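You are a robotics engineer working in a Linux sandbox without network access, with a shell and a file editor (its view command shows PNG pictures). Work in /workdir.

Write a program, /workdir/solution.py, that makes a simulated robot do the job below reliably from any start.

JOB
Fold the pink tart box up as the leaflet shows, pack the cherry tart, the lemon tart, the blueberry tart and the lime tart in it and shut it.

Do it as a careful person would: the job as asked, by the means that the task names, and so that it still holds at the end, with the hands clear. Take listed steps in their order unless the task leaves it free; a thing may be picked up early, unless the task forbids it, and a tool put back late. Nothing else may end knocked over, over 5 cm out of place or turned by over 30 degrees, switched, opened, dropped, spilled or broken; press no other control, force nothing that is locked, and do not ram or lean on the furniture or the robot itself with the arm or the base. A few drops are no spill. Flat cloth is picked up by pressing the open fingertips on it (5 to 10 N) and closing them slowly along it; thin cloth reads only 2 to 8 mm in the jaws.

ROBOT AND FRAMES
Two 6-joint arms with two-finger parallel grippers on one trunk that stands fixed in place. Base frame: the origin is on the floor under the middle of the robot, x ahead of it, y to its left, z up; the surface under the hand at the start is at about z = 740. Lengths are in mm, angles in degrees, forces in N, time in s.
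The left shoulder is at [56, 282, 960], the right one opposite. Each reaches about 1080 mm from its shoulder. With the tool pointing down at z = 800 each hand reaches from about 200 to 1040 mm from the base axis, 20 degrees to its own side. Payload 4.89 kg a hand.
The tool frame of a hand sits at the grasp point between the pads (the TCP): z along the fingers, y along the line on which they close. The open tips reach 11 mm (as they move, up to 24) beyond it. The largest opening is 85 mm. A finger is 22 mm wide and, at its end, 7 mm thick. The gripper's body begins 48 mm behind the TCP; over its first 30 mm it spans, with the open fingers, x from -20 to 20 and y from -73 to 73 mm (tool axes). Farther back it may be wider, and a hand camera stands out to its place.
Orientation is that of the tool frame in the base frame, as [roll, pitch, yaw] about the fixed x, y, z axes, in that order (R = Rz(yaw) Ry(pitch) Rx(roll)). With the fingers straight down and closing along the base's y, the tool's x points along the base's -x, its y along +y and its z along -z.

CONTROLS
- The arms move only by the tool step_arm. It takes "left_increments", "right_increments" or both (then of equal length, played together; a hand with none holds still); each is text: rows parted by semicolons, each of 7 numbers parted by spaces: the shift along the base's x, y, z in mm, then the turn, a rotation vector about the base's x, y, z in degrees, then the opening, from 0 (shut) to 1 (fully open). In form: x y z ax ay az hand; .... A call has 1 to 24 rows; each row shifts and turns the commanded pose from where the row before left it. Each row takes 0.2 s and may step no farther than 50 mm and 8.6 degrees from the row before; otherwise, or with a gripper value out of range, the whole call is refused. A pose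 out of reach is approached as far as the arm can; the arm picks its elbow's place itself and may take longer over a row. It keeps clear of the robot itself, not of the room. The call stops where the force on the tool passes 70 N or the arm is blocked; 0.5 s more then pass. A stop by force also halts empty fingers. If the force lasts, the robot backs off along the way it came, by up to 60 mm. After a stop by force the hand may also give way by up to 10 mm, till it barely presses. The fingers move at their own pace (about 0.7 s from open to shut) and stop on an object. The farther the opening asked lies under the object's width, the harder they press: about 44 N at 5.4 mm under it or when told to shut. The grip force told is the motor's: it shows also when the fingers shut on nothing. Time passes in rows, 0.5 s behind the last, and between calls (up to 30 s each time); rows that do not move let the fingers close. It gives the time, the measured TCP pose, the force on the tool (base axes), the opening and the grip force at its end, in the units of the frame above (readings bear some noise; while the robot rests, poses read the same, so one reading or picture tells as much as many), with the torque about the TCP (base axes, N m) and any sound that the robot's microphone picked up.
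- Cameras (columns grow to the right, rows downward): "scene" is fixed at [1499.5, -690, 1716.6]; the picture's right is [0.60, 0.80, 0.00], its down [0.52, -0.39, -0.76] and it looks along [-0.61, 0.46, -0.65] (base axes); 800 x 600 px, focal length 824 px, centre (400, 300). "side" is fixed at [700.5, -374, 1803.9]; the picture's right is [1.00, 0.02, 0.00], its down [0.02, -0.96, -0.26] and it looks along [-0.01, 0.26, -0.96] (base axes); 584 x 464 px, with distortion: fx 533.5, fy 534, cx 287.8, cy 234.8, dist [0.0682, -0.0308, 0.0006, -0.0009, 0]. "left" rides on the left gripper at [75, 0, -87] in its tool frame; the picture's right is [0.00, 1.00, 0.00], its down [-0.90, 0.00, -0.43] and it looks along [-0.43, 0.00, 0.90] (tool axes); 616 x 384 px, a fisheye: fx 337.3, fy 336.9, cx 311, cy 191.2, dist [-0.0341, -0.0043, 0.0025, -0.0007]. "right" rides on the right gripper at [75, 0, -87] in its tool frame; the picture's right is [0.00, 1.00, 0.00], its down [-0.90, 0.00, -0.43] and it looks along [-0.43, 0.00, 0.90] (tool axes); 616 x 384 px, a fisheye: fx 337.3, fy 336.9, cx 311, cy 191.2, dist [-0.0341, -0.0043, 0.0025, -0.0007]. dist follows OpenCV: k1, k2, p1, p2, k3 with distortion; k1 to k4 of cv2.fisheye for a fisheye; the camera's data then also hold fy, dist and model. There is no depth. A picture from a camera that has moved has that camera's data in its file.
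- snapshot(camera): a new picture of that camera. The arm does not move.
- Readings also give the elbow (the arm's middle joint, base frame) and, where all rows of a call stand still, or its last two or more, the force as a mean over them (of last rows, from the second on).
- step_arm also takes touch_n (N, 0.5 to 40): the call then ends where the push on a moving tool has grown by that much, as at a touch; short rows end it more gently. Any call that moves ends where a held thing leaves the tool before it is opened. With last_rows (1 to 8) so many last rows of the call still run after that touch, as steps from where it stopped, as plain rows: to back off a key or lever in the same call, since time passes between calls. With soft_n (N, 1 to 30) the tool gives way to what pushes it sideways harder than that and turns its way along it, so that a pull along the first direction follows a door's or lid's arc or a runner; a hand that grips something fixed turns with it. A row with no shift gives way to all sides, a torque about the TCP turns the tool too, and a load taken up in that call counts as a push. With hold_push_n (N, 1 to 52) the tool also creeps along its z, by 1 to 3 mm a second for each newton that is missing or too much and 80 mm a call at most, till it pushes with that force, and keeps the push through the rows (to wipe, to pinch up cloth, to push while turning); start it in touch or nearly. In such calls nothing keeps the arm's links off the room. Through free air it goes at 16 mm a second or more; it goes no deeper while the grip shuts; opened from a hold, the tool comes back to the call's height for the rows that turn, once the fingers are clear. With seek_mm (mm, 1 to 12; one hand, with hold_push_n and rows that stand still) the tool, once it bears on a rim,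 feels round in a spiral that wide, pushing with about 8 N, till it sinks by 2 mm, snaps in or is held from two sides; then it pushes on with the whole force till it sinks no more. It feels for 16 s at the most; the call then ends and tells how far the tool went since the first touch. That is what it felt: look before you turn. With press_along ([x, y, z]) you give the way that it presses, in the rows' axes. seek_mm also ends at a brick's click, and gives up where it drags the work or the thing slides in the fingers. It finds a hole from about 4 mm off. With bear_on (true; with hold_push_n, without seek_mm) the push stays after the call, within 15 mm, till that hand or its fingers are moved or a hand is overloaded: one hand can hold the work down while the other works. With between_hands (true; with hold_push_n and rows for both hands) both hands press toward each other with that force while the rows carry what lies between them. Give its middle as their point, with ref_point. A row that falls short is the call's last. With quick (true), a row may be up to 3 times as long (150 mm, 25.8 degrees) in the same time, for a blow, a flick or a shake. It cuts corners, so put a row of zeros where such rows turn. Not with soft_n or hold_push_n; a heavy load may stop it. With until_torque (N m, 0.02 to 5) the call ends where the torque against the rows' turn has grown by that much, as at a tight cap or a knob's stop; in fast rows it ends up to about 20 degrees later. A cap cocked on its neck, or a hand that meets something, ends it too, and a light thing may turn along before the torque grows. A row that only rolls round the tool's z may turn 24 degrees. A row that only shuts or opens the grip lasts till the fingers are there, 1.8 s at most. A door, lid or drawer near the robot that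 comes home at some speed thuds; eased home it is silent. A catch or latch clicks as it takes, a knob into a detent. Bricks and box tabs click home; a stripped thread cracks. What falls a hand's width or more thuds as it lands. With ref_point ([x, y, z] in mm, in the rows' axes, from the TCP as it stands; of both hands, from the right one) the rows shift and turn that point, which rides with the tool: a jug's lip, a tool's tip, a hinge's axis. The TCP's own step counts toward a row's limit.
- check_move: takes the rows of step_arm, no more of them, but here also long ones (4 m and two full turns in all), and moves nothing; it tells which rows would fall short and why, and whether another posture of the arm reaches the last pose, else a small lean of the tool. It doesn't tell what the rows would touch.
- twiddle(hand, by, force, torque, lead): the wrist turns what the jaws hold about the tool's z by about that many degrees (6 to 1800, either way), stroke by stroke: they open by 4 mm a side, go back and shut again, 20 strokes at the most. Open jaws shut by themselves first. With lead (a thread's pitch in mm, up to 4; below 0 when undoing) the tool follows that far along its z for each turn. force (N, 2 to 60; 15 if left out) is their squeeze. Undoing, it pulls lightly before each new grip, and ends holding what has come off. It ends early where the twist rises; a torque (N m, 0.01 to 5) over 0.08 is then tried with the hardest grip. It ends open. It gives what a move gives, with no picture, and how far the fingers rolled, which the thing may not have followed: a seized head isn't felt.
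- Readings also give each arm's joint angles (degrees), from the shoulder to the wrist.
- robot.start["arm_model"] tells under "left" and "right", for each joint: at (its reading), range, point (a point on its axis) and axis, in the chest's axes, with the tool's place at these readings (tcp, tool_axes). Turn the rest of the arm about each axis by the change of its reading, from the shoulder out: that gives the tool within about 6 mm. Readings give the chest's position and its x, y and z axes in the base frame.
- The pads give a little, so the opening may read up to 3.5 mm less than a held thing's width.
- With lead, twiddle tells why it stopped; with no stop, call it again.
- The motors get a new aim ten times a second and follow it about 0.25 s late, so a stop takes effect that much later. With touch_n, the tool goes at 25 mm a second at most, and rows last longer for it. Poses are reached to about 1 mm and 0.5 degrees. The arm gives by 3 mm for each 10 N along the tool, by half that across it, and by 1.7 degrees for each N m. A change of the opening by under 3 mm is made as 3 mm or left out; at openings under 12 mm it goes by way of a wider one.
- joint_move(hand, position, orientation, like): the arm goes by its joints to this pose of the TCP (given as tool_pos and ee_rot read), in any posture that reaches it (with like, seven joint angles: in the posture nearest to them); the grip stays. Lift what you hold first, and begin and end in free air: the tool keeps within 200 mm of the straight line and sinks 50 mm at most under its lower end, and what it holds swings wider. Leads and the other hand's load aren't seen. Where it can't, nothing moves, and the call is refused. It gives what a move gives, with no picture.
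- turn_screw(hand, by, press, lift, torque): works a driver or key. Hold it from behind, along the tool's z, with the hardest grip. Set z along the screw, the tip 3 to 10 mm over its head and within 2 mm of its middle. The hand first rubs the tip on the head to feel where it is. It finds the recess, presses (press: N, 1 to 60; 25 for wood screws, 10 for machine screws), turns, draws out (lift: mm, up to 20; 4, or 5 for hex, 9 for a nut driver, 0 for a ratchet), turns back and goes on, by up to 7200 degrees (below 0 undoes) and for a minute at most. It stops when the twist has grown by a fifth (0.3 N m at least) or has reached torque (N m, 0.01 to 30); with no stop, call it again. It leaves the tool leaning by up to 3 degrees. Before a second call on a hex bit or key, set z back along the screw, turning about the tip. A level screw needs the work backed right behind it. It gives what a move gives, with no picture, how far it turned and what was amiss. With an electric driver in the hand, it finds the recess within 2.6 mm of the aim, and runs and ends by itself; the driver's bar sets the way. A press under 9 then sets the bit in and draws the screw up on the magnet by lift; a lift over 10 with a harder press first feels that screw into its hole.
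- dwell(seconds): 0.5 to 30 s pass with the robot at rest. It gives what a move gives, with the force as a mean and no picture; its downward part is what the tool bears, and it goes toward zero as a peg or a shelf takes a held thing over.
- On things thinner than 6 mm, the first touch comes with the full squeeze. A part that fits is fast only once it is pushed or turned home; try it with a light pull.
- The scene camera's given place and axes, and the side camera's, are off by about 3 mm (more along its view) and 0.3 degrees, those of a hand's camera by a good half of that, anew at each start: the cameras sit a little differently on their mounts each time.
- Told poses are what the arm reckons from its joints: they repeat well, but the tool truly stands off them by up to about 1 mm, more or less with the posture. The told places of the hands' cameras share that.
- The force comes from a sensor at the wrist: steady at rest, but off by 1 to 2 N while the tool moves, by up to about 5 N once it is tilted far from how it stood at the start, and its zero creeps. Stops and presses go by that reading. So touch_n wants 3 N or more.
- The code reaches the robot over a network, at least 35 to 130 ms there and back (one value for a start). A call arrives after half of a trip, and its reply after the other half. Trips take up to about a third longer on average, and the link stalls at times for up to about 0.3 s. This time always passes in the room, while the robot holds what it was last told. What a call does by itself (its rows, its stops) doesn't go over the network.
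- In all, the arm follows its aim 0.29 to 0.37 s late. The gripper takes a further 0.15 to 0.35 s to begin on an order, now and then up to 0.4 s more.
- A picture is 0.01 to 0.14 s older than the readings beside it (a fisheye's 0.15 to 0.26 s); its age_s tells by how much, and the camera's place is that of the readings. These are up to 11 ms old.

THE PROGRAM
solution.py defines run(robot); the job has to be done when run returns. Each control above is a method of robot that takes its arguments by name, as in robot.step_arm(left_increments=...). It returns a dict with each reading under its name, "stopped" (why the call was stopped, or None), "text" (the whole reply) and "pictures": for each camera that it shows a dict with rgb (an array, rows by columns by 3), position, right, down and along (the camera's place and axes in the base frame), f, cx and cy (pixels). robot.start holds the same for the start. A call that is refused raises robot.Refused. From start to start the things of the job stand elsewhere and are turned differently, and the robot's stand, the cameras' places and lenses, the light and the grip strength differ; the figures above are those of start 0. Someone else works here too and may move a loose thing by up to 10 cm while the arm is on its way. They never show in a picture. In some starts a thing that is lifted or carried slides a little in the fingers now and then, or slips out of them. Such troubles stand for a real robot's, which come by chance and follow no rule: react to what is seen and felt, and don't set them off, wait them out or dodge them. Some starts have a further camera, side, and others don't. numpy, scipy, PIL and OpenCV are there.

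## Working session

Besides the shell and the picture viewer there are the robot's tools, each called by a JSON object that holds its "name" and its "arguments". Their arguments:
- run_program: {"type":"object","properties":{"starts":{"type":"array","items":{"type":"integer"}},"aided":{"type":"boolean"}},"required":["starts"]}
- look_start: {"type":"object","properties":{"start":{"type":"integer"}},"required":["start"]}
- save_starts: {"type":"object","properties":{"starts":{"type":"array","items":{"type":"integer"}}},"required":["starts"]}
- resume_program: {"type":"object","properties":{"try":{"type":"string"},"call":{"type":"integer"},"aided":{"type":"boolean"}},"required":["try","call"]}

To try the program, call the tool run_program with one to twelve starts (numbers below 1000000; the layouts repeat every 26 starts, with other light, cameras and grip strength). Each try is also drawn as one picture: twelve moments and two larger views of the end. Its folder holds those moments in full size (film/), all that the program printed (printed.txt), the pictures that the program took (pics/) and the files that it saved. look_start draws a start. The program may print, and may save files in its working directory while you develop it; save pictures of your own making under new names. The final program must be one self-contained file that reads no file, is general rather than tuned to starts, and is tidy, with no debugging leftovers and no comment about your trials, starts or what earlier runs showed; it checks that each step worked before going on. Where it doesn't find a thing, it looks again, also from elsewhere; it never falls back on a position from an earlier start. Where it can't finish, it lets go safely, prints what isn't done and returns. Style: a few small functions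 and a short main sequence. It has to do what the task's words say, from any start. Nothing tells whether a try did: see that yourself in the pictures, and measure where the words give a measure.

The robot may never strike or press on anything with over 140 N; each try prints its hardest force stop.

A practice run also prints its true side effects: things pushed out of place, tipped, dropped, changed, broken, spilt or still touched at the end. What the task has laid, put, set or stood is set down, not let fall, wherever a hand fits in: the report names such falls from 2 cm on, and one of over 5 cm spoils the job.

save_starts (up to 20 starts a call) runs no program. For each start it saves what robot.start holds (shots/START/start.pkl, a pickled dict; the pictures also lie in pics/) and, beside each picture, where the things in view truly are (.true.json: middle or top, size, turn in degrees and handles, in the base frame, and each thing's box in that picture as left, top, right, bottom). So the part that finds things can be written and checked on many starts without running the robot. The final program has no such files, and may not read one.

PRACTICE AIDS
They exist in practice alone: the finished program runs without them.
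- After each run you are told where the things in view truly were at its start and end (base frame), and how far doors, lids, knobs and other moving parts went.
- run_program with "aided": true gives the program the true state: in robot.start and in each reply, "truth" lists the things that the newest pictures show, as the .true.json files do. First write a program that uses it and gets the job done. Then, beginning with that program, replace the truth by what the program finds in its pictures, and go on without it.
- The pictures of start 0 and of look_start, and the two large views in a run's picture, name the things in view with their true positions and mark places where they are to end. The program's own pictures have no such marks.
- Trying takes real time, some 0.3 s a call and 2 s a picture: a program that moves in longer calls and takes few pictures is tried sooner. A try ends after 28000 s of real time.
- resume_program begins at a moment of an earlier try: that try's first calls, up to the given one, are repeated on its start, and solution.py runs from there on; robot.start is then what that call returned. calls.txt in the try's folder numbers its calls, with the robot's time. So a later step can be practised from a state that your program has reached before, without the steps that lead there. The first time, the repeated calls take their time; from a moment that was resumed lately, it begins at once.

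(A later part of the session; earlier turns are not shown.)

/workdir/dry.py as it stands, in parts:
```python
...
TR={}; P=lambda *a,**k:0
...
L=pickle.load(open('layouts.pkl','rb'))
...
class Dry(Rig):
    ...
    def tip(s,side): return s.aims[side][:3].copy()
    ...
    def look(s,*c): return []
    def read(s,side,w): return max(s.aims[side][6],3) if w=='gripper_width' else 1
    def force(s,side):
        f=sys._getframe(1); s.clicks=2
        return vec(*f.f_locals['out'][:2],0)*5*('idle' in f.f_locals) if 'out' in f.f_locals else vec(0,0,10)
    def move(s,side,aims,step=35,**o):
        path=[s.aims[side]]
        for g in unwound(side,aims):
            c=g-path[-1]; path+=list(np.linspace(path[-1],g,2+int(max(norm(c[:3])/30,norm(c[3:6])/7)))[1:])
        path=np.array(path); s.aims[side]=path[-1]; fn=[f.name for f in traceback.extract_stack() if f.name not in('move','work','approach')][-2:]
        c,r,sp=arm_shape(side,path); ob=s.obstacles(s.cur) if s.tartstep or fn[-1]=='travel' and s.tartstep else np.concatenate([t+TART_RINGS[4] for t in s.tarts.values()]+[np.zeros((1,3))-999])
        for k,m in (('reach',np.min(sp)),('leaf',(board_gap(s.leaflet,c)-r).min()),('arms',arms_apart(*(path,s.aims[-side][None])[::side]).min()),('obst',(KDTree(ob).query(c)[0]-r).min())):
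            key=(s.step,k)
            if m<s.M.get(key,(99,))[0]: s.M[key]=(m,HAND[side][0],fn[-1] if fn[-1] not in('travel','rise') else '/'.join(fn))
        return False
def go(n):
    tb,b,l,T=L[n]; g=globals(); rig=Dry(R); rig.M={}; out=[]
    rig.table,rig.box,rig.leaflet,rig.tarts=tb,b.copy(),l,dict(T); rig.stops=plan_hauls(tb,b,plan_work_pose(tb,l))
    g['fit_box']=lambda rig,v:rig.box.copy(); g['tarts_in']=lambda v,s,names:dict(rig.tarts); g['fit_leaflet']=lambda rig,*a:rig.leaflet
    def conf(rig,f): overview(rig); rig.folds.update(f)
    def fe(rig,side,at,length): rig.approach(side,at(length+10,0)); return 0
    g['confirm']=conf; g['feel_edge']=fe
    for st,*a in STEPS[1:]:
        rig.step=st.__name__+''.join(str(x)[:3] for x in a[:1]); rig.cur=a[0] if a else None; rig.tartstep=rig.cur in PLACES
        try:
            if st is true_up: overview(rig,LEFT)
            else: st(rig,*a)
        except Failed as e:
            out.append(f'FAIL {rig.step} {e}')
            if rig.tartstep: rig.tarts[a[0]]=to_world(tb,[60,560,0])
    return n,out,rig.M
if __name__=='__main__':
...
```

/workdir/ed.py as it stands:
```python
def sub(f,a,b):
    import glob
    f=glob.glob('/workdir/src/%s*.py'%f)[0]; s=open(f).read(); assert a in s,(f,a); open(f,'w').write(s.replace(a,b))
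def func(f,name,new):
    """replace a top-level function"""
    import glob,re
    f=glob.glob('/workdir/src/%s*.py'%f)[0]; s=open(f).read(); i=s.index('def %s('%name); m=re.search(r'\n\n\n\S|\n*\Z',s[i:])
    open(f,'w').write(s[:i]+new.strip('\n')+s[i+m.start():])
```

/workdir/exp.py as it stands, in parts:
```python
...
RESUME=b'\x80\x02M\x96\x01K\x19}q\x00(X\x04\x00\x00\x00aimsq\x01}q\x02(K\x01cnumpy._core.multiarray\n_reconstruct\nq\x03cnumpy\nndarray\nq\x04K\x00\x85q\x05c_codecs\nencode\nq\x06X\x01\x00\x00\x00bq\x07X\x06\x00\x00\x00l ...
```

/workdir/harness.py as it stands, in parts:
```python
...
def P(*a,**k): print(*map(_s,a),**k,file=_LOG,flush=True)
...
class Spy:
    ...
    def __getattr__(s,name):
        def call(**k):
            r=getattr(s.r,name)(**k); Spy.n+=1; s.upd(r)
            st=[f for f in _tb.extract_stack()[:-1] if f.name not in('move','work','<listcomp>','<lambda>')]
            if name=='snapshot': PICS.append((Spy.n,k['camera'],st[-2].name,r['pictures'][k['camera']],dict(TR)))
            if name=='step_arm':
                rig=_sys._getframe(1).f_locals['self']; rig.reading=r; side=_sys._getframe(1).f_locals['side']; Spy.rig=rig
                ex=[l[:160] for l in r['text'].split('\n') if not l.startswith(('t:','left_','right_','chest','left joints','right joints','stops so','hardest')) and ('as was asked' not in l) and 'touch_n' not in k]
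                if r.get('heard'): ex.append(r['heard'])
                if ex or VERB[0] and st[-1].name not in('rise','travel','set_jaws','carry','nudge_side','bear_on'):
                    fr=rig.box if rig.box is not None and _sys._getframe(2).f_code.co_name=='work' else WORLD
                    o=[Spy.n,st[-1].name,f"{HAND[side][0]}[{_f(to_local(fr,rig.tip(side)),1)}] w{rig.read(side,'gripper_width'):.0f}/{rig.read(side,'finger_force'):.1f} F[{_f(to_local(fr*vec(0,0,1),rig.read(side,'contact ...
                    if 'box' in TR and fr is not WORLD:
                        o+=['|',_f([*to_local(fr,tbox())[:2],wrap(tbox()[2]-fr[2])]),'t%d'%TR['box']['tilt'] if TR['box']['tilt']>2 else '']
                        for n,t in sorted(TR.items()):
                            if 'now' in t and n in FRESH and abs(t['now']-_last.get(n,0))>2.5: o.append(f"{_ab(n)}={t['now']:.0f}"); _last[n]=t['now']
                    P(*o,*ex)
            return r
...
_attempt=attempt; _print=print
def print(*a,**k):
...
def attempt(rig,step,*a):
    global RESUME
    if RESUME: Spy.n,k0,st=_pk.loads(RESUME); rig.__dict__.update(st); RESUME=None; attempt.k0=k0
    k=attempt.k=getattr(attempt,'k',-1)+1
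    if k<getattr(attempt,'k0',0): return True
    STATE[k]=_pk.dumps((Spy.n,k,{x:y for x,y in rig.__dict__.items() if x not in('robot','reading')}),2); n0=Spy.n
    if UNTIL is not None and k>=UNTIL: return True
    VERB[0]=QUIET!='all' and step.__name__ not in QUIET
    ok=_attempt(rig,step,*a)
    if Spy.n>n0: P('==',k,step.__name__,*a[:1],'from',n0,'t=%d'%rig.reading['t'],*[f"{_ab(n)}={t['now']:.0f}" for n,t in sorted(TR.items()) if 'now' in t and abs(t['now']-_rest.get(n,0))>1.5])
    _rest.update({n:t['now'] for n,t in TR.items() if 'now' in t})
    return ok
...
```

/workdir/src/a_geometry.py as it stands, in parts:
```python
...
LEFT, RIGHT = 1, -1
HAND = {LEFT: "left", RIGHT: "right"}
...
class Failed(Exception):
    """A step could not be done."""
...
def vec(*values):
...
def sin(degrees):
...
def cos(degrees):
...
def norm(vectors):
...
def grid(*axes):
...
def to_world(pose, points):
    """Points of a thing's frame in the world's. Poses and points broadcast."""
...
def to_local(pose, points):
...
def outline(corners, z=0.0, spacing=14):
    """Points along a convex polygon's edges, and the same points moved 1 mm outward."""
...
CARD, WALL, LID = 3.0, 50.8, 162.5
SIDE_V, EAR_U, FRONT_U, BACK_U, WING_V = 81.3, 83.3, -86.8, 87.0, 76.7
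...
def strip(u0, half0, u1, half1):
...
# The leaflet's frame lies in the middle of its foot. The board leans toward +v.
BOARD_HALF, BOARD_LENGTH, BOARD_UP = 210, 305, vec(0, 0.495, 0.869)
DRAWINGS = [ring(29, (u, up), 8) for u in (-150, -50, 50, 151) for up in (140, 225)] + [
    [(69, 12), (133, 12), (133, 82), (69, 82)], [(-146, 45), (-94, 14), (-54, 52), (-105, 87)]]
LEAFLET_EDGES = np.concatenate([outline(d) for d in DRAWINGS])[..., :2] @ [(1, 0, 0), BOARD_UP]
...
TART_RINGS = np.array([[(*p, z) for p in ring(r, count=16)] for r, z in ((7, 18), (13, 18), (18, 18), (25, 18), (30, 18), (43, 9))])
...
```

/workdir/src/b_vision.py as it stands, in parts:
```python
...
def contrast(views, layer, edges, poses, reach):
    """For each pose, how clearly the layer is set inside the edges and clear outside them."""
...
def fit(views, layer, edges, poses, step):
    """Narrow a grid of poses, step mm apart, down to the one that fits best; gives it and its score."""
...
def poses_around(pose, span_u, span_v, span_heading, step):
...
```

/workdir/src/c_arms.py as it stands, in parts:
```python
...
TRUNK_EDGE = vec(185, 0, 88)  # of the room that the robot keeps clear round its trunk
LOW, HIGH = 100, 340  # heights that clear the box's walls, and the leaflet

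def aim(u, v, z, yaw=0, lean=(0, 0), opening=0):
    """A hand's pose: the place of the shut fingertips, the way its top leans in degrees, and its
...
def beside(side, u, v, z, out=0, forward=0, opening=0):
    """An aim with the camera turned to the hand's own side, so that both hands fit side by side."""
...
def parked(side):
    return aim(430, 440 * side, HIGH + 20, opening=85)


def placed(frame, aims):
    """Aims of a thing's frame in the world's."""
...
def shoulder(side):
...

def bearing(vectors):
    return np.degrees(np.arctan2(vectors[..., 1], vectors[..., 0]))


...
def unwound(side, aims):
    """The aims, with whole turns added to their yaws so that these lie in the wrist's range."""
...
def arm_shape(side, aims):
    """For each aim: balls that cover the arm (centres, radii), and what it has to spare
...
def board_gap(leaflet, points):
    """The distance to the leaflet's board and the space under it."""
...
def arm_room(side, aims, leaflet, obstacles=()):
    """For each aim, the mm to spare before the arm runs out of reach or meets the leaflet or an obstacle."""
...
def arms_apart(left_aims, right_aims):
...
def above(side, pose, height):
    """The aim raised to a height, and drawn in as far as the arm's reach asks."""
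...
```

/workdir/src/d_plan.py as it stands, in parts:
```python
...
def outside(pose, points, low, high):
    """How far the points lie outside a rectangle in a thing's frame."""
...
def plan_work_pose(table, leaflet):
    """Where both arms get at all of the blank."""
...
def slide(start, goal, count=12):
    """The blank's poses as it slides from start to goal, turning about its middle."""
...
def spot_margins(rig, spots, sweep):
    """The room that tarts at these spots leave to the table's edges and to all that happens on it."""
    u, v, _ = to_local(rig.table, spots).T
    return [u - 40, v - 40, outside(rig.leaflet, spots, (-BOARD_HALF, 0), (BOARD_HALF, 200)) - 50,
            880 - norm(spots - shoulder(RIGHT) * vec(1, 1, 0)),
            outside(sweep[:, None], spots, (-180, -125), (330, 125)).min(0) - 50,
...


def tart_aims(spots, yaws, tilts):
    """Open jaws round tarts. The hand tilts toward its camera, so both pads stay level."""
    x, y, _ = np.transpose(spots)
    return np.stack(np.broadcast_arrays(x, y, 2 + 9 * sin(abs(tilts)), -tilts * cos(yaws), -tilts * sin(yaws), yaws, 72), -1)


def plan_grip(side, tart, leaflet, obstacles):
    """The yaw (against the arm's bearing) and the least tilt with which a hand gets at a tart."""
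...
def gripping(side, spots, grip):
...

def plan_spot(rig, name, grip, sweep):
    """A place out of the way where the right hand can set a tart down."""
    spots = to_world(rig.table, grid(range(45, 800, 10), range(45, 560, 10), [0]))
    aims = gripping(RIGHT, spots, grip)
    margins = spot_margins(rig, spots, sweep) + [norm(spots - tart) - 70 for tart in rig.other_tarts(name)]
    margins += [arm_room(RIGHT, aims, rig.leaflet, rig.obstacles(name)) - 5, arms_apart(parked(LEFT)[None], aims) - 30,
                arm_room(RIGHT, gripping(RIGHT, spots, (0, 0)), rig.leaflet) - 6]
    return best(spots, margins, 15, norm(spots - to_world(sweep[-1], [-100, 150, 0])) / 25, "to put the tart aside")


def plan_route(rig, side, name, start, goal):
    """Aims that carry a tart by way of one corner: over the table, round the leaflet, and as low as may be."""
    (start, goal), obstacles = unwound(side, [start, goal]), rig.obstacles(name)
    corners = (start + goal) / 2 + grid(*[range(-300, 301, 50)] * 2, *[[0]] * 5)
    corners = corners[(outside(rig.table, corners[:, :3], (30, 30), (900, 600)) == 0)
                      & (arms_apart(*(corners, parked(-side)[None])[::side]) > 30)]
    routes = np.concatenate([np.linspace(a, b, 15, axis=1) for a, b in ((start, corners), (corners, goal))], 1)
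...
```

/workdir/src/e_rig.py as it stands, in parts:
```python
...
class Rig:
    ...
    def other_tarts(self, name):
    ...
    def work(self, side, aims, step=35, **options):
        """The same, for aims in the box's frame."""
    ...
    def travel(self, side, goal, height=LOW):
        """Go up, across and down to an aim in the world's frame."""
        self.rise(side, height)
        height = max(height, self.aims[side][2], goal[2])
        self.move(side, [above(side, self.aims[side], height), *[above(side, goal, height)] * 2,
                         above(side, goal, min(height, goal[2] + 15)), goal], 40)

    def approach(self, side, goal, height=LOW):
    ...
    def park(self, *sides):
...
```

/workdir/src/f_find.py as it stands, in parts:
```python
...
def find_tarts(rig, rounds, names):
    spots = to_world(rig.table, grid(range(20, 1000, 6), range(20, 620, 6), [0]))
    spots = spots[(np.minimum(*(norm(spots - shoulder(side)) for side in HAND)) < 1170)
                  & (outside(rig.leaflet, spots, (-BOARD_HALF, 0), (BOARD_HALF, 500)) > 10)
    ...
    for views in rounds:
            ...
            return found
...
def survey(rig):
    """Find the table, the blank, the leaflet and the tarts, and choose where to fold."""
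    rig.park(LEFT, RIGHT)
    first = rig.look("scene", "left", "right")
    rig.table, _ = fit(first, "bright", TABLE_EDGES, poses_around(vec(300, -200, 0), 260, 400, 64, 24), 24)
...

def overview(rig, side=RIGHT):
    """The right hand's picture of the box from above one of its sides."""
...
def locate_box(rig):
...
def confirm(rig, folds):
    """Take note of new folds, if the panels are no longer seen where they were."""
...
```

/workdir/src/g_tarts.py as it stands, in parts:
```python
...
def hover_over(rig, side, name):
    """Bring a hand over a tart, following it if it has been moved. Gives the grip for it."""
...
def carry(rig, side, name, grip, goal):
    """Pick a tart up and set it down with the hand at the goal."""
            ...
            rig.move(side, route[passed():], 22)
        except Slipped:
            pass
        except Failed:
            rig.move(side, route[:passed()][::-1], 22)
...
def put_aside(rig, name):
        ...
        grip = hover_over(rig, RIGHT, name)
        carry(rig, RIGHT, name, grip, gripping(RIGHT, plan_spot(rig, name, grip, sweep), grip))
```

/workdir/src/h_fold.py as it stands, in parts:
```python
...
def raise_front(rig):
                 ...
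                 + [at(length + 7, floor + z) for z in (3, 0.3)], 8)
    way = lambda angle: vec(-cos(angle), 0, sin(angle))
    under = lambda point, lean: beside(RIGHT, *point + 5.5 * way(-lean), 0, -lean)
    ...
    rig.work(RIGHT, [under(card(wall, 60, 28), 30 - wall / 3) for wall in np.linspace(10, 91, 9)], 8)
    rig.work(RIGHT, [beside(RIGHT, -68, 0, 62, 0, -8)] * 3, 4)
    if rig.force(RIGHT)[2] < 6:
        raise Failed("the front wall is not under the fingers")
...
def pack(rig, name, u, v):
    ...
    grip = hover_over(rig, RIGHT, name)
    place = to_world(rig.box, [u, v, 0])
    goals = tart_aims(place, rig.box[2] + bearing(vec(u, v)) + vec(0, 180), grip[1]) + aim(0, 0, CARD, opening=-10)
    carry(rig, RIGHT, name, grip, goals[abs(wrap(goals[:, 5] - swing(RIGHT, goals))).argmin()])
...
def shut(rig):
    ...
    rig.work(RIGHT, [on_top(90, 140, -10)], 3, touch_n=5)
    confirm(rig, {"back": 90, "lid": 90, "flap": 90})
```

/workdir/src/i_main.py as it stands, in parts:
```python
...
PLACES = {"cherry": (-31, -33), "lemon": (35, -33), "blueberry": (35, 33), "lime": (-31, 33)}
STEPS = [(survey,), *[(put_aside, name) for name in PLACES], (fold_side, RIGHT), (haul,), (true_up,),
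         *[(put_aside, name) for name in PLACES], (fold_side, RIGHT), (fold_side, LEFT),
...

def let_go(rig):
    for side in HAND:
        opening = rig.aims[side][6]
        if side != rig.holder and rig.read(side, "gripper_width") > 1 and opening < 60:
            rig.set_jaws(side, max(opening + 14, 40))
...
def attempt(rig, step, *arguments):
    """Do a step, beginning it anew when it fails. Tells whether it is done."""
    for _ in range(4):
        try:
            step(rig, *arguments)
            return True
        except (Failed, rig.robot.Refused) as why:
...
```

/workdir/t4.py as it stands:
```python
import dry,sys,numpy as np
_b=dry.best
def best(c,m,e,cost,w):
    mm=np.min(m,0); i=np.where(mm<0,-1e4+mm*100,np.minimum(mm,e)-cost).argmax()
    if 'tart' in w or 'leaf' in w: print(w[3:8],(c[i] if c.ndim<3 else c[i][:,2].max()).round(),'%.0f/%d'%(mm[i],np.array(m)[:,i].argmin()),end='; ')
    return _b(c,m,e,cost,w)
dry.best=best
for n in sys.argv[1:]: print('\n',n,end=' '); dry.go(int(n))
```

View /workdir/v.png

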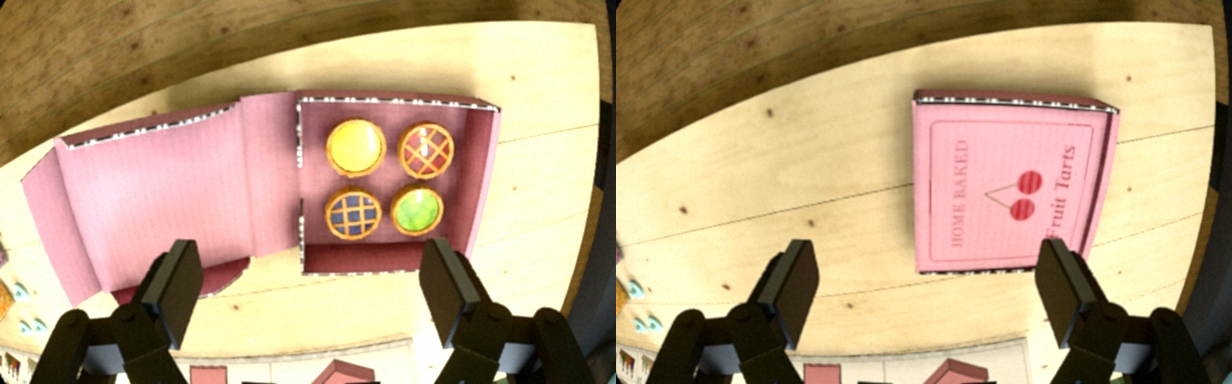

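```bash
cd /workdir; cat > t6.py <<'E'
from dry import *
for n in (0,2,5,25):
    tb,b,l,T=L[n]; name=max(T,key=lambda k:norm(T[k]-shoulder(-1))); t=T[name]; w=plan_work_pose(tb,l)
    print(n,'tart in leaf',to_local(l,t)[:2].round(),'leaf in table',to_local(tb,l)[:2].round(),round(l[2]-tb[2]),'dist',[round(norm((t-shoulder(s))[:2])) for s in HAND],'work v',to_local(l,to_world(w,[(-140,133,0),(280,121,0),(0,-95,0)]))[:,:2].round().tolist())
    g=grid(range(-180,181,10),(25,35,-45,-52,-58)); a=tart_aims(t,g[:,0]+bearing(t-shoulder(1)),g[:,1]); c,r,sp=arm_shape(1,a); ok=np.min(sp,0)>10; c=c[ok]
    for du in (-300,-150,0):
        print('  du',du,*['%d:%d'%(dv,max((board_gap(to_world(l,[du,dv,l[2]+th]),c)-r).min(1).max() for th in (-20,-10,0))) for dv in range(-320,161,40)])
E
python3 t6.py
```

```text
0 tart in leaf [436. -28.] leaf in table [415. 420.] -1 dist [1060, 1170] work v [[-181.0, -107.0], [221.0, -228.0], [-105.0, -364.0]]
  du -300 -320:196 -280:156 -240:116 -200:76 -160:36 -120:-3 -80:-43 -40:-23 0:0 40:2 80:6 120:41 160:75
  du -150 -320:201 -280:161 -240:121 -200:81 -160:42 -120:2 -80:-21 -40:-2 0:6 40:-2 80:4 120:39 160:74
  du 0 -320:187 -280:158 -240:129 -200:89 -160:49 -120:9 -80:-7 -40:-2 0:-5 40:-37 80:-2 120:31 160:66
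2 tart in leaf [ 355. -101.] leaf in table [461. 400.] -7 dist [1050, 1102] work v [[-224.0, -89.0], [182.0, -198.0], [-140.0, -343.0]]
  du -300 -320:109 -280:70 -240:30 -200:-9 -160:-27 -120:4 -80:10 -40:3 0:21 40:56 80:91 120:125 160:160
  du -150 -320:117 -280:77 -240:37 -200:-2 -160:-5 -120:2 -80:-2 -40:3 0:21 40:56 80:91 120:125 160:160
  du 0 -320:98 -280:61 -240:35 -200:21 -160:1 -120:-5 -80:-33 -40:-21 0:13 40:48 80:83 120:117 160:152
5 tart in leaf [ 477. -156.] leaf in table [359. 403.] 0 dist [1059, 1174] work v [[-188.0, -86.0], [212.0, -215.0], [-117.0, -344.0]]
  du -300 -320:79 -280:39 -240:0 -200:-40 -160:-33 -120:-5 -80:6 -40:9 0:44 40:79 80:114 120:148 160:183
  du -150 -320:82 -280:42 -240:2 -200:-32 -160:0 -120:3 -80:0 -40:7 0:42 40:77 80:112 120:146 160:181
  du 0 -320:85 -280:46 -240:6 -200:-18 -160:-5 -120:-8 -80:-11 -40:6 0:41 40:76 80:110 120:144 160:178
25 tart in leaf [303.  -0.] leaf in table [521. 367.] 0 dist [1034, 1092] work v [[-326.0, -96.0], [88.0, -166.0], [-219.0, -342.0]]
  du -300 -320:299 -280:259 -240:219 -200:179 -160:139 -120:99 -80:59 -40:19 0:-8 40:11 80:21 120:11 160:37
  du -150 -320:255 -280:228 -240:188 -200:162 -160:139 -120:99 -80:59 -40:19 0:-14 40:-3 80:0 120:11 160:44
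  du 0 -320:217 -280:180 -240:142 -200:104 -160:67 -120:29 -80:4 -40:-16 0:-24 40:-39 80:-9 120:24 160:58
```

```bash
cd /workdir && cat > t6.py <<'E'
from dry import *
import time
for n in (0,2,5,25):
    tb,b,l,T=L[n]; name=max(T,key=lambda k:norm(T[k]-shoulder(-1))); t=T[name]; w=plan_work_pose(tb,l); t0=time.time()
    spots=t+grid(range(-200,1,20),range(-200,41,20),[0])
    G=grid((-165,-180),(-45,-52,-58)); mr=np.max([arm_room(-1,gripping(-1,spots,g),l) for g in G],0)
    mr=np.minimum(mr,outside(l,spots,(-210,0),(210,200))-35); spots,mr=spots[mr>15],mr[mr>15]
    print(n,len(spots))
    for g in ((165,-52),(0,35),(180,-58)):
      c,r,sp=arm_shape(1,gripping(1,np.vstack([t,spots]),g)); sp=np.min(sp,0)
      if sp[0]<0: continue
      for du in (-150,0):
        o=[]
        for dv in (-320,-280,-240,-200,-160,-120,0,40,80,120):
            res=[]
            for th in (-20,-10,0):
                m=np.minimum((board_gap(to_world(l,[du,dv,l[2]+th]),c)-r).min(1),sp); m=np.minimum(np.minimum(m[1:],m[0]),mr); res.append((round(m.max()),th))
            o.append('%d:%d/%d'%(dv,*max(res)))
        print('  ',g,du,*o)
E
python3 t6.py
```

```text
0 92
   (165, -52) -150 -320:48/0 -280:48/0 -240:48/0 -200:48/0 -160:22/0 -120:-18/0 0:-8/-10 40:-18/-10 80:-40/0 120:-32/0
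   (165, -52) 0 -320:48/0 -280:48/0 -240:48/-10 -200:28/-10 -160:-6/0 -120:-21/0 0:-40/0 40:-40/0 80:-40/0 120:-40/0
   (180, -58) -150 -320:21/0 -280:21/0 -240:21/0 -200:21/0 -160:-2/0 -120:-42/0 0:-15/0 40:-36/-20 80:-40/0 120:-11/0
   (180, -58) 0 -320:21/0 -280:21/0 -240:21/0 -200:8/0 -160:-16/0 -120:-28/-20 0:-40/0 40:-40/0 80:-40/0 120:-40/0
2 134
   (165, -52) -150 -320:68/0 -280:56/0 -240:16/0 -200:-24/0 -160:-30/-20 -120:2/-20 0:-40/0 40:-40/0 80:-10/0 120:12/0
   (165, -52) 0 -320:68/-10 -280:51/-20 -240:36/-20 -200:4/-20 -160:-23/-20 -120:-40/-20 0:-40/0 40:-40/0 80:-40/0 120:-13/0
   (0, 35) -150 -320:18/0 -280:18/0 -240:-14/0 -200:-44/-20 -160:-11/-20 -120:-6/-10 0:-11/0 40:18/0 80:18/0 120:18/0
   (0, 35) 0 -320:18/0 -280:18/-10 -240:18/-20 -200:-18/-20 -160:-40/0 -120:-40/0 0:-31/0 40:3/0 80:18/0 120:18/0
   (180, -58) -150 -320:22/0 -280:22/0 -240:-9/0 -200:-44/-20 -160:-11/-20 -120:-26/0 0:-40/0 40:-23/0 80:-5/0 120:19/0
   (180, -58) 0 -320:22/0 -280:22/-10 -240:18/-20 -200:-20/-20 -160:-42/0 -120:-40/0 0:-40/0 40:-40/0 80:-24/0 120:11/0
5 94
   (165, -52) -150 -320:49/0 -280:21/0 -240:-19/0 -200:-59/0 -160:-45/-20 -120:-12/-10 0:-28/0 40:6/0 80:41/0 120:49/0
   (165, -52) 0 -320:34/-10 -280:18/0 -240:-19/0 -200:-33/-20 -160:-23/-20 -120:-40/0 0:-40/0 40:-16/0 80:1/0 120:32/0
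   (180, -58) -150 -320:21/0 -280:-3/0 -240:-43/0 -200:-58/-20 -160:-25/-20 -120:-5/-10 0:-7/0 40:21/0 80:21/0 120:21/0
   (180, -58) 0 -320:20/0 -280:-4/0 -240:-43/0 -200:-33/-20 -160:-40/0 -120:-40/0 0:-32/0 40:-17/0 80:17/0 120:21/0
25 94
   (165, -52) -150 -320:101/-20 -280:85/-20 -240:71/-10 -200:65/-10 -160:47/-10 -120:29/0 0:-15/-20 40:-40/0 80:-32/0 120:-40/0
   (165, -52) 0 -320:80/-20 -280:63/-20 -240:51/-20 -200:37/-20 -160:27/-20 -120:7/-20 0:-42/0 40:-40/0 80:-40/0 120:-40/0
   (0, 35) -150 -320:51/0 -280:51/0 -240:51/0 -200:46/-20 -160:34/-10 -120:11/-10 0:-36/0 40:-21/0 80:-35/-10 120:-20/0
   (0, 35) 0 -320:51/-10 -280:51/-20 -240:45/-20 -200:29/-20 -160:22/-20 -120:-14/-20 0:-40/0 40:-40/0 80:-40/0 120:-35/0
   (180, -58) -150 -320:23/0 -280:23/0 -240:23/0 -200:23/0 -160:23/0 -120:13/-10 0:-40/-10 40:-40/0 80:-40/0 120:-40/0
   (180, -58) 0 -320:23/0 -280:23/0 -240:23/0 -200:23/-20 -160:22/-20 -120:-14/-20 0:-40/0 40:-40/0 80:-40/0 120:-40/0
```

```bash
cd /workdir && python3 - <<'E'
from ed import *
s=open('harness.py').read()
s=s.replace("    global RESUME\n","    global RESUME\n    if _sys._getframe(1).f_code.co_name!='run': return _attempt(rig,step,*a)\n")
s=s.replace("if ex or VERB[0]","if ex and st[-1].name!='set_jaws' or VERB[0]")
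open('harness.py','w').write(s)
sub('a','''BOARD_HALF, BOARD_LENGTH, BOARD_UP = 210, 305, vec(0, 0.495, 0.869)
''','''BOARD_HALF, BOARD_LENGTH, BOARD_UP = 210, 305, vec(0, 0.495, 0.869)
LEAFLET_BASE = (-BOARD_HALF, 0), (BOARD_HALF, 200)
''')
sub('d','outside(rig.leaflet, spots, (-BOARD_HALF, 0), (BOARD_HALF, 200))','outside(rig.leaflet, spots, *LEAFLET_BASE)')
sub('d','''    x, y, _ = np.transpose(spots)
    return np.stack(np.broadcast_arrays(x, y, 2 + 9 * sin(abs(tilts)), -tilts * cos(yaws), -tilts * sin(yaws), yaws, 72), -1)''','''    x, y, z = np.transpose(spots)
    z = z + 2 + 9 * sin(abs(tilts))
    return np.stack(np.broadcast_arrays(x, y, z, -tilts * cos(yaws), -tilts * sin(yaws), yaws, 72), -1)''')
sub('h','to_world(rig.box, [u, v, 0])','to_world(rig.box, [u, v, CARD])')
sub('h',' + aim(0, 0, CARD, opening=-10)',' - aim(0, 0, 0, opening=10)')
sub('d','''def plan_route(''','''def plan_handover(rig, name):
    """Where the right arm can take a tart over from the left, and where the leaflet is out of the left's way."""
    tart, obstacles = rig.tarts[name], rig.obstacles(name)
    spots = tart + grid(range(-200, 1, 10), range(-200, 41, 10), [0])
    margins = [arm_room(RIGHT, gripping(RIGHT, spots, (-170, -52)), rig.leaflet, obstacles) - 10,
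               outside(rig.leaflet, spots, *LEAFLET_BASE) - 35, norm(spots[:, None] - obstacles).min(1) - 45]
    spot = best(spots, margins, 20, abs(spots - tart) @ (0.02, 0.1, 0), "to hand the tart over")
    stands = poses_around(to_world(rig.leaflet, [0, -180, rig.leaflet[2]]), 160, 180, 25, 20)
    centres, radii, _ = arm_shape(LEFT, gripping(LEFT, np.array([tart, spot]), (165, -52)))
    ways = np.linspace(rig.leaflet, stands, 8)[1:, :, None]
    margins = [(board_gap(stands[:, None, None], centres) - radii).min((1, 2)) - 8,
               outside(ways, np.vstack([rig.obstacles(), spot + TART_RINGS[4]]), *LEAFLET_BASE).min((0, 2)) - 5,
               to_local(rig.table, stands)[:, 1] - 30]
    return spot, best(stands, margins, 25, norm(stands - rig.leaflet) / 50, "to move the leaflet")


def plan_route(''')
sub('f','''def overview(''','''def locate_leaflet(rig):
    rig.park(LEFT)
    rig.travel(RIGHT, parked(RIGHT) + aim(0, 0, 0, 60, (-10, -20)))
    views = rig.look("scene", "right")
    pose, score = fit(views, "pink", LEAFLET_EDGES, poses_around(rig.leaflet, 160, 400, 32, 16), 16)
    P('leaflet', pose, score, TR.get('box leaflet', {}).get('centre'), TR.get('box leaflet', {}).get('yaw'))
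    if score < 0.04:
        raise Failed("the leaflet was not found")
    rig.leaflet = pose


def overview(''')
sub('g','''        except Slipped:
            pass
''','''        except Slipped:
            rig.tarts[name] = rig.tip(side) * vec(1, 1, 0)
''')
func('g','put_aside','''
def move_leaflet(rig, goal):
    """Take the leaflet by its top edge and stand it at the goal."""
    at = lambda pose, up, opening, lift=0: placed(pose, aim(*BOARD_UP * up + vec(0, 0, lift), 0, (0, 30), opening))
    locate_leaflet(rig)
    if norm((rig.leaflet - goal) * vec(1, 1, 4)) > 25:
        rig.travel(LEFT, at(rig.leaflet, BOARD_LENGTH + 40, 70))
        rig.move(LEFT, [at(rig.leaflet, BOARD_LENGTH - 35, opening) for opening in (70, 70, 50, 35, 20, 10, *[0] * 6)], 20)
        rig.move(LEFT, [at(pose, BOARD_LENGTH - 35, 0, lift) for pose, lift in
                        [(rig.leaflet, 14)] * 3 + [(goal, 14)] * 2 + [(goal, CARD)] * 2], 15)
        rig.move(LEFT, [at(goal, BOARD_LENGTH + up, 70) for up in [-35] * 5 + [60]], 20)
        rig.leaflet = goal
        locate_leaflet(rig)
        if norm((rig.leaflet - goal) * vec(1, 1, 4)) > 25:
            raise Failed("the leaflet is not where it should be")
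    rig.leaflet = goal


def draw_in(rig, name, spot):
    grip = hover_over(rig, LEFT, name)
    carry(rig, LEFT, name, grip, gripping(LEFT, spot, grip))


def hand_over(rig, name):
    """The left hand brings a tart into the right's reach. The leaflet makes way for it, and is put back."""
    home, (spot, stand) = rig.leaflet, plan_handover(rig, name)
    if attempt(rig, move_leaflet, stand):
        attempt(rig, draw_in, name, spot)
    attempt(rig, move_leaflet, home)


def put_aside(rig, name, sweep):
    try:
        plan_grip(RIGHT, rig.tarts[name], rig.leaflet, rig.obstacles(name))
    except Failed:
        hand_over(rig, name)
    grip = hover_over(rig, RIGHT, name)
    try:
        spot = plan_spot(rig, name, grip, sweep)
    except Failed:  # from the lid it can be taken on with an upright hand, which needs less room
        spot = to_world(rig.box, [200, 0, CARD])
    carry(rig, RIGHT, name, grip, gripping(RIGHT, spot, grip))


def stage_tarts(rig):
    """Move the tarts out of the way of the blank and the hands. Once the blank is in place, fetch the far ones."""
    stops = [rig.box] + rig.stops
    sweep = np.concatenate([[rig.box]] + [slide(*leg) for leg in zip(stops, stops[1:])])
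    for name in sorted(2 * list(rig.tarts), key=lambda n: norm(rig.tarts[n] - shoulder(RIGHT))):
        *_, near, off_sweep, off_work = spot_margins(rig, rig.tarts[name][None], sweep)
        if min(0 if rig.stops else near, off_sweep, off_work) < -6:
            put_aside(rig, name, sweep)
''')
sub('g','''    for _ in range(4):
        tart = rig.tarts[name]
''','''    for _ in range(4):
        rig.park(-side)
        tart = rig.tarts[name]
''')
s=open('src/i_main.py').read()
a=s[s.index('STEPS = '):s.index('\n\n\ndef let_go')]
sub('i',a,'''STEPS = [(survey,), (stage_tarts,), (fold_side, RIGHT), (haul,), (true_up,), (stage_tarts,),
         (fold_side, RIGHT), (fold_side, LEFT), (fold_ears, LEFT), (fold_ears, RIGHT), (fold_front,),
         (fold_wing, RIGHT), (fold_wing, LEFT), (fold_flap,), (raise_back,),
         *[(pack, name, *place) for name, place in PLACES.items()], (shut,)]''')
sub('h','''    rig.work(RIGHT, [beside(RIGHT, -68, 0, 62, 0, -8)] * 3, 4)
    if rig.force(RIGHT)[2] < 6:''','''    rig.work(RIGHT, [beside(RIGHT, -68, 0, 61, 0, -8)] * 3, 4)
    if (rig.force(RIGHT) - idle)[2] < 2.5:''')
sub('h','''    way = lambda angle''','''    idle = rig.force(RIGHT)
    way = lambda angle''')
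sub('h','''    confirm(rig, {"back": 90, "lid": 90, "flap": 90})
''','''    rig.folds.update(back=90, lid=90, flap=90)
    views, rim = locate_box(rig), outline(strip(FRONT_U - 1.5, 60, BACK_U + 1.5, 60), WALL + CARD)
    seen = [contrast(views, "pink", rim[rim[:, 0, 0] * end > 87], rig.box[None], 3)[0] for end in (-1, 1)]
    P('shut', seen)
    if min(seen) < 0.2:
        raise Failed("the lid stands out beyond the walls")
''')
s=open('dry.py').read()
s=s.replace("g['fit_leaflet']=lambda rig,*a:rig.leaflet","g['fit']=lambda *a:(rig.leaflet,1); g['contrast']=lambda *a:[1]")
s=s.replace("ob=s.obstacles(s.cur) if s.tartstep or fn[-1]=='travel' and s.tartstep else","cur=[f.f_locals['name'] for f,_ in traceback.walk_stack(sys._getframe()) if f.f_code.co_name in('put_aside','pack')]; ob=s.obstacles(cur[0]) if cur else")
s=s.replace("            if rig.tartstep: rig.tarts[a[0]]=to_world(tb,[60,560,0])\n","            break\n").replace("else vec(0,0,10)","else vec(0,0,10)*('idle' in f.f_locals)")
open('dry.py','w').write(s)
E
OMP_NUM_THREADS=1 python3 dry.py 2 2>&1 | tail -20; python3 t4.py 0 5 | sed 's/\. */ /g'
```

```text
0 FAIL stage_tarts no room to move the leaflet
arms fold_front r lock_front 2 15:-5 14:-2
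arms packlem r hover_over/travel 1 5:-7
arms packlim r hover_over/travel 1 2:-16
arms stage_tarts r locate_leaflet/travel 1 5:-17
leaf fold_ears1 l bend_ear/travel 1 12:2
leaf stage_tarts l move_leaflet 3 2:-14 5:-14 25:-14
leaf stage_tarts r carry 1 1:6
obst stage_tarts r carry 1 20:-13

 0 grip  [0 0 ] 48/0; grip  [0 0 ] 48/0; put t [369 175 0 ] 16/5; carry 19 0 41/0; grip  [0 0 ] 132/0; grip  [0 0 ] 132/0; put t [329 95 0 ] 17/5; carry 19 0 59/0; grip  [-155 -45 ] 33/0; grip  [-155 -45 ] 33/0; put t [629 115 0 ] 15/5; carry 25 0 28/1; grip  [-180 -58 ] -164/0; hand  [964 146 0 ] 30/0; move  [ 483 -177 -26 ] -5/1; 
 5 grip  [0 0 ] 132/0; grip  [0 0 ] 132/0; put t [324 321 0 ] 16/5; carry 19 0 25/0; grip  [0 0 ] 67/0; grip  [0 0 ] 67/0; put t [304 411 0 ] 14/3; carry 29 0 8/0; grip  [-180 -58 ] -172/0; hand  [965 153 0 ] 21/0; move  [589 8 0 ] 28/1; grip  [165 -45 ] 28/0; carry 25 0 37/0; grip  [-170 -52 ] 25/0; put t [304 261 0 ] -7/6; carry 29 0 41/0; grip  [ 0 35 ] 30/0; grip  [ 0 35 ] 30/0; put t [294 241 0 ] 5/0; carry 24 0 36/0; grip  [ 0 35 ] 79/0; grip  [ 0 35 ] 79/0; put t [594 250 0 ] 8/5; carry 24 0 35/1; grip  [-5 0 ] 22/0; carry 69 0 10/0; grip  [-20 0 ] 25/0; carry 68 0 9/0; grip  [15 0 ] 26/0; carry 67 0 10/0; grip  [0 0 ] 61/0; carry 69 0 11/0; 
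```

```bash
cd /workdir && python3 - <<'E'
from ed import *
sub('c','aim(430, 440 * side,','aim(410, 520 * side,')
func('d','spot_margins','''
def off_the_way(sweep, spots):
    """The room that tarts at these spots leave to the blank on its way, and to the hands at its end."""
    return np.minimum(outside(sweep[:, None], spots, (-180, -125), (330, 125)).min(0) - 44,
                      outside(sweep[-1], spots, (-225, -165), (375, 165)) - 29)
''')
func('d','plan_spot','''
def plan_spot(rig, name, grip, sweep):
    """Where the right hand sets a tart down: out of the way, or failing that, where it can take it anew."""
    spots = to_world(rig.table, grid(range(50, 800, 10), range(50, 560, 10), [0]))
    spots = spots[distance(RIGHT, spots) < NEAR - 20]
    aims, in_the_way = gripping(RIGHT, spots, grip), off_the_way(sweep, spots) < 12
    if max(distance(RIGHT, rig.other_tarts(name))) > FAR:  # the leaflet will have to make way
        in_the_way |= outside(rig.leaflet, spots, (-BOARD_HALF, -350), (BOARD_HALF, 0)) < 50
    spots[in_the_way, 2] = CARD
    margins = [norm(spots - tart) - 70 for tart in rig.other_tarts(name)] + [
        outside(rig.leaflet, spots, *LEAFLET_BASE) - 50, arms_apart(parked(LEFT)[None], aims + aim(0, 0, 250)) - 10,
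        arm_room(RIGHT, aims, rig.leaflet, rig.obstacles(name)) - 6,
        arm_room(RIGHT, gripping(RIGHT, spots, (0, 0)), rig.leaflet) - 6]
    cost = norm(spots - to_world(sweep[-1], [-100, 200, 0])) / 25 + 100 * in_the_way
    return best(spots, margins, 15, cost, "to put the tart aside")
''')
sub('c','''def bearing(''','''def distance(side, points):
    return norm((points - shoulder(side))[..., :2])


def bearing(''')
sub('c','LOW, HIGH =','NEAR, FAR = 885, 1070  # how far from its shoulder a hand gets at a tart, upright and tilted\nLOW, HIGH =')
sub('f','np.minimum(*(norm(spots - shoulder(side)) for side in HAND)) < 1170','np.minimum(distance(LEFT, spots), distance(RIGHT, spots)) < FAR + 60')
sub('g','''    try:
        spot = plan_spot(rig, name, grip, sweep)
    except Failed:  # from the lid it can be taken on with an upright hand, which needs less room
        spot = to_world(rig.box, [200, 0, CARD])
    carry(rig, RIGHT, name, grip, gripping(RIGHT, spot, grip))''','''    carry(rig, RIGHT, name, grip, gripping(RIGHT, plan_spot(rig, name, grip, sweep), grip))''')
sub('g','''norm(rig.tarts[n] - shoulder(RIGHT))):
        *_, near, off_sweep, off_work = spot_margins(rig, rig.tarts[name][None], sweep)
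        if min(0 if rig.stops else near, off_sweep, off_work) < -6:
''','''distance(RIGHT, rig.tarts[n])):
        if off_the_way(sweep, rig.tarts[name]) < 0 or not rig.stops and distance(RIGHT, rig.tarts[name]) > NEAR:
''')
sub('f','''    rig.park(LEFT, RIGHT)
    first =''','''    for side in HAND:
        rig.travel(side, aim(430, 420 * side, HIGH + 20, opening=85))
    first =''')
E
OMP_NUM_THREADS=1 python3 dry.py 2 2>&1 | tail -20; Q="'all'" ./R - 0
```

```text
arms fold_front r lock_front 2 15:-5 14:-2
leaf fold_ears1 l bend_ear/travel 1 12:2
leaf stage_tarts l move_leaflet 4 0:-14 2:-14 5:-14 25:-14
leaf stage_tarts r hover_over/travel 1 23:-3
```

```bash
cd /workdir && python3 - <<'E'
from ed import *
sub('e','''        height = max(height, self.aims[side][2], goal[2])
        self.move(side, [above(side, self.aims[side], height), *[above(side, goal, height)] * 2,
                         above(side, goal, min(height, goal[2] + 15)), goal], 40)
''','''        ends = lambda z: unwound(side, [above(side, pose, z) for pose in (self.aims[side], goal)])
        height = max(height, self.aims[side][2], goal[2])
        if self.leaflet is not None and arm_room(side, np.linspace(*ends(height), 15), self.leaflet).min() < 10:
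            height = max(height, HIGH)
        up, across = ends(height)
        self.move(side, [up, across, across, above(side, goal, min(height, goal[2] + 15)), goal], 40)
''')
E
Q="'all'" ./R - 0; cat > L <<'E'
#!/bin/bash
N=$(ls /workdir/runs | tail -1 | cut -c1-3); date
for D in /workdir/runs/${N}_*; do echo $D; grep -v "${2:-^hold\|^edge\|^confirm\|^hover}" $D/log.txt | tail -n ${1:-200} | cut -c1-210; done
E
```

```text
(no output)
```

{"name": "run_program", "arguments": {"starts": [26,35,66], "aided": true}}

```text
start 26: the program ran to its end; ended at 607 s after 275 calls; force stops 0; side effects: none; picture: runs/054_start26/film.png
truly, at the start (base frame, mm): pink tart box middle [637.0, 1.0, 741.0], turned -105.0 degrees; cherry tart middle [314.0, -185.0, 750.0], turned 106.0 degrees; pink tart box inside top [639.0, 0.0, 743.0], turned -105.0 degrees; lemon tart middle [431.0, -176.0, 750.0], turned -176.0 degrees; blueberry tart middle [1084.0, 146.0, 750.0], turned -41.0 degrees; lime tart middle [950.0, 133.0, 750.0], turned 46.0 degrees; box leaflet middle [665.0, 276.0, 873.0], turned -2.0 degrees; pink tart box left front ear middle [556.0, 133.0, 741.0], turned to -0.0 degrees (shut 90.0, open 0.0); pink tart box left side middle [665.0, 104.0, 741.0], turned to -0.0 degrees (shut 90.0, open 0.0); pink tart box wall top middle [501.0, 37.0, 741.0], turned to -0.0 degrees (shut 90.0, open 0.0); pink tart box front wall middle [529.0, 30.0, 741.0], turned to -0.0 degrees (shut 90.0, open 0.0); pink tart box inner wall middle [473.0, 45.0, 741.0], turned to -0.0 degrees (shut 90.0, open 0.0); pink tart box left back ear middle [773.0, 75.0, 741.0], turned to 0.0 degrees (shut 90.0, open 0.0); pink tart box right back ear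 middle [717.0, -131.0, 741.0], turned to 0.0 degrees (shut 90.0, open 0.0); pink tart box right side middle [609.0, -103.0, 741.0], turned to -0.0 degrees (shut 90.0, open 0.0); pink tart box right lid wing middle [827.0, -150.0, 741.0], turned to 0.0 degrees (shut 90.0, open 0.0)
truly, at the end (base frame, mm): pink tart box middle [600.0, -94.0, 742.0], turned -114.0 degrees; cherry tart middle [390.0, 195.0, 750.0], turned 126.0 degrees; pink tart box inside top [602.0, -95.0, 743.0], turned -114.0 degrees; lemon tart middle [340.0, 128.0, 750.0], turned -147.0 degrees; blueberry tart middle [590.0, 127.0, 750.0], turned -29.0 degrees; lime tart middle [362.0, 277.0, 750.0], turned 80.0 degrees
truly, parts that move: pink tart box left front ear turns from 90 (shut) to 0 (open) degrees: -0 at the start, -17.7 to 146 on the way, 76.2 at the end; pink tart box left side turns from 90 (shut) to 0 (open) degrees: -0 at the start, -0 to 143.2 on the way, 74.5 at the end; pink tart box wall top turns from 90 (shut) to 0 (open) degrees: -0 at the start, -0 to 58.8 on the way, 31 at the end; pink tart box front wall turns from 90 (shut) to 0 (open) degrees: -0 at the start, -0 to 94.3 on the way, 52.9 at the end; pink tart box inner wall turns from 90 (shut) to 0 (open) degrees: -0 at the start, -0 to 14 on the way, 2.8 at the end; pink tart box left back ear turns from 90 (shut) to 0 (open) degrees: 0 at the start, -17.6 to 148 on the way, 75.6 at the end; pink tart box right back ear turns from 90 (shut) to 0 (open) degrees: 0 at the start, -18.9 to 0 on the way, -3.6 at the end; pink tart box right side turns from 90 (shut) to 0 (open) degrees: -0 at the start, -0 to 143.7 on the way, 58.9 at the end
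fold_front: the left arm is out of reach
fold_front: the right arm is out of reach
fold_front: the right arm is out of reach
fold_front: the right arm is out of reach
Not done: fold_front, fold_wing, fold_wing, fold_flap, raise_back, pack, pack, pack, pack, shut

start 35: the program ran to its end; ended at 499 s after 229 calls; force stops 0; side effects: none; picture: runs/054_start35/film.png
truly, at the start (base frame, mm): pink tart box middle [734.0, -64.0, 741.0], turned 80.0 degrees; cherry tart middle [329.0, -234.0, 750.0], turned 66.0 degrees; pink tart box inside top [733.0, -64.0, 743.0], turned 80.0 degrees; lemon tart middle [322.0, -42.0, 750.0], turned 95.0 degrees; blueberry tart middle [988.0, -97.0, 750.0], turned -119.0 degrees; lime tart middle [962.0, 112.0, 750.0], turned -120.0 degrees; box leaflet middle [603.0, 204.0, 873.0], turned -8.0 degrees; pink tart box left back ear middle [605.0, -149.0, 741.0], turned to 0.0 degrees (shut 90.0, open 0.0); pink tart box left lid wing middle [498.0, -119.0, 741.0], turned to 0.0 degrees (shut 90.0, open 0.0); pink tart box right lid wing middle [533.0, 72.0, 741.0], turned to 0.0 degrees (shut 90.0, open 0.0); pink tart box right back ear middle [644.0, 62.0, 741.0], turned to 0.0 degrees (shut 90.0, open 0.0); pink tart box left side middle [715.0, -169.0, 741.0], turned to -0.0 degrees (shut 90.0, open 0.0); pink tart box lid middle [519.0, -24.0, 741.0], turned to 0.0 degrees (shut 90.0, open 0.0); pink tart box lid flap middle [418.0, -6.0, 741.0], turned to 0.0 degrees (shut 90.0, open 0.0); pink tart box back wall middle [624.0, -44.0, 741.0], turned to -0.0 degrees (shut 90.0, open 0.0); pink tart box right side middle [754.0, 41.0, 741.0], turned to -0.0 degrees (shut 90.0, open 0.0)
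truly, at the end (base frame, mm): pink tart box middle [527.0, -157.0, 742.0], turned -102.0 degrees; cherry tart middle [321.0, 86.0, 750.0], turned 96.0 degrees; pink tart box inside top [528.0, -157.0, 743.0], turned -102.0 degrees; lemon tart middle [290.0, 8.0, 750.0], turned 101.0 degrees; blueberry tart middle [303.0, 178.0, 750.0], turned -70.0 degrees; lime tart middle [282.0, 255.0, 750.0], turned -78.0 degrees
truly, parts that move: pink tart box left back ear turns from 90 (shut) to 0 (open) degrees: 0 at the start, -18.8 to 0 on the way, -6.1 at the end; pink tart box left lid wing turns from 90 (shut) to 0 (open) degrees: 0 at the start, 0 to 0.1 on the way, 0.1 at the end; pink tart box right lid wing turns from 90 (shut) to 0 (open) degrees: 0 at the start, 0 to 0 on the way, 0 at the end; pink tart box right back ear turns from 90 (shut) to 0 (open) degrees: 0 at the start, 0 to 0.2 on the way, 0.2 at the end; pink tart box left side turns from 90 (shut) to 0 (open) degrees: -0 at the start, -0 to 143.6 on the way, 74.3 at the end; pink tart box lid turns from 90 (shut) to 0 (open) degrees: 0 at the start, 0 to 0.1 on the way, -0 at the end; pink tart box lid flap turns from 90 (shut) to 0 (open) degrees: 0 at the start, 0 to 0 on the way, 0 at the end; pink tart box back wall turns from 90 (shut) to 0 (open) degrees: -0 at the start, -0.3 to 0.1 on the way, 0 at the end
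fold_side: the fingers slid off the right side
fold_side: the fingers slid off the right side
fold_side: the fingers slid off the right side
fold_side: the card's edge was not felt
Not done: fold_side, fold_side, fold_ears, fold_ears, fold_front, fold_wing, fold_wing, fold_flap, raise_back, pack, pack, pack, pack, shut

start 66: the program ran to its end; ended at 603 s after 269 calls; force stops 0; side effects: none; picture: runs/054_start66/film.png
truly, at the start (base frame, mm): pink tart box middle [621.0, -379.0, 741.0], turned -119.0 degrees; cherry tart middle [425.0, -181.0, 750.0], turned 132.0 degrees; pink tart box inside top [623.0, -379.0, 743.0], turned -119.0 degrees; lemon tart middle [465.0, -91.0, 750.0], turned -161.0 degrees; blueberry tart middle [844.0, -709.0, 750.0], turned -158.0 degrees; lime tart middle [1046.0, -553.0, 750.0], turned 105.0 degrees; pink tart box right side middle [570.0, -473.0, 741.0], turned to -0.0 degrees (shut 90.0, open 0.0); pink tart box right front ear middle [471.0, -419.0, 741.0], turned to -0.0 degrees (shut 90.0, open 0.0); box leaflet middle [797.0, -64.0, 873.0], turned -40.0 degrees; pink tart box right back ear middle [668.0, -526.0, 741.0], turned to 0.0 degrees (shut 90.0, open 0.0); pink tart box left front ear middle [573.0, -231.0, 741.0], turned to -0.0 degrees (shut 90.0, open 0.0); pink tart box front wall middle [522.0, -325.0, 741.0], turned to -0.0 degrees (shut 90.0, open 0.0); pink tart box wall top middle [497.0, -311.0, 741.0], turned to -0.0 degrees (shut 90.0, open 0.0); pink tart box inner wall middle [472.0, -298.0, 741.0], turned to -0.0 degrees (shut 90.0, open 0.0); pink tart box back wall middle [720.0, -432.0, 741.0], turned to -0.0 degrees (shut 90.0, open 0.0); pink tart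 box right lid wing middle [770.0, -570.0, 741.0], turned to 0.0 degrees (shut 90.0, open 0.0)
truly, at the end (base frame, mm): pink tart box middle [502.0, -211.0, 742.0], turned -138.0 degrees; cherry tart middle [529.0, 66.0, 750.0], turned 147.0 degrees; pink tart box inside top [503.0, -212.0, 743.0], turned -138.0 degrees; lemon tart middle [566.0, 144.0, 750.0], turned -152.0 degrees; blueberry tart middle [844.0, -709.0, 750.0], turned -158.0 degrees; lime tart middle [868.0, -320.0, 750.0], turned 119.0 degrees; pink tart box right back ear middle [514.0, -320.0, 775.0], turned to 76.4 degrees (shut 90.0, open 0.0); pink tart box right lid wing middle [577.0, -442.0, 742.0], turned to 0.0 degrees (shut 90.0, open 0.0); pink tart box right side middle [435.0, -271.0, 766.0], turned to 71.0 degrees (shut 90.0, open 0.0)
truly, parts that move: pink tart box right side turns from 90 (shut) to 0 (open) degrees: -0 at the start, -0 to 143.9 on the way, 71 at the end; pink tart box right front ear turns from 90 (shut) to 0 (open) degrees: -0 at the start, -19.5 to 146.8 on the way, 74.6 at the end; pink tart box right back ear turns from 90 (shut) to 0 (open) degrees: 0 at the start, -19.4 to 149.7 on the way, 76.4 at the end; pink tart box left front ear turns from 90 (shut) to 0 (open) degrees: -0 at the start, -16.8 to 150.1 on the way, 76.6 at the end; pink tart box front wall turns from 90 (shut) to 0 (open) degrees: -0 at the start, -0 to 86.1 on the way, 44.7 at the end; pink tart box wall top turns from 90 (shut) to 0 (open) degrees: -0 at the start, -0 to 57.9 on the way, 27.2 at the end; pink tart box inner wall turns from 90 (shut) to 0 (open) degrees: -0 at the start, -0 to 13.6 on the way, 3.1 at the end; pink tart box back wall turns from 90 (shut) to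 0 (open) degrees: -0 at the start, -0 to 0.1 on the way, -0 at the end
fold_front: the right arm is out of reach
fold_front: the card's edge was not felt
fold_front: the card's edge was not felt
fold_front: the card's edge was not felt
Not done: fold_front, fold_wing, fold_wing, fold_flap, raise_back, pack, pack, pack, pack, shut
```

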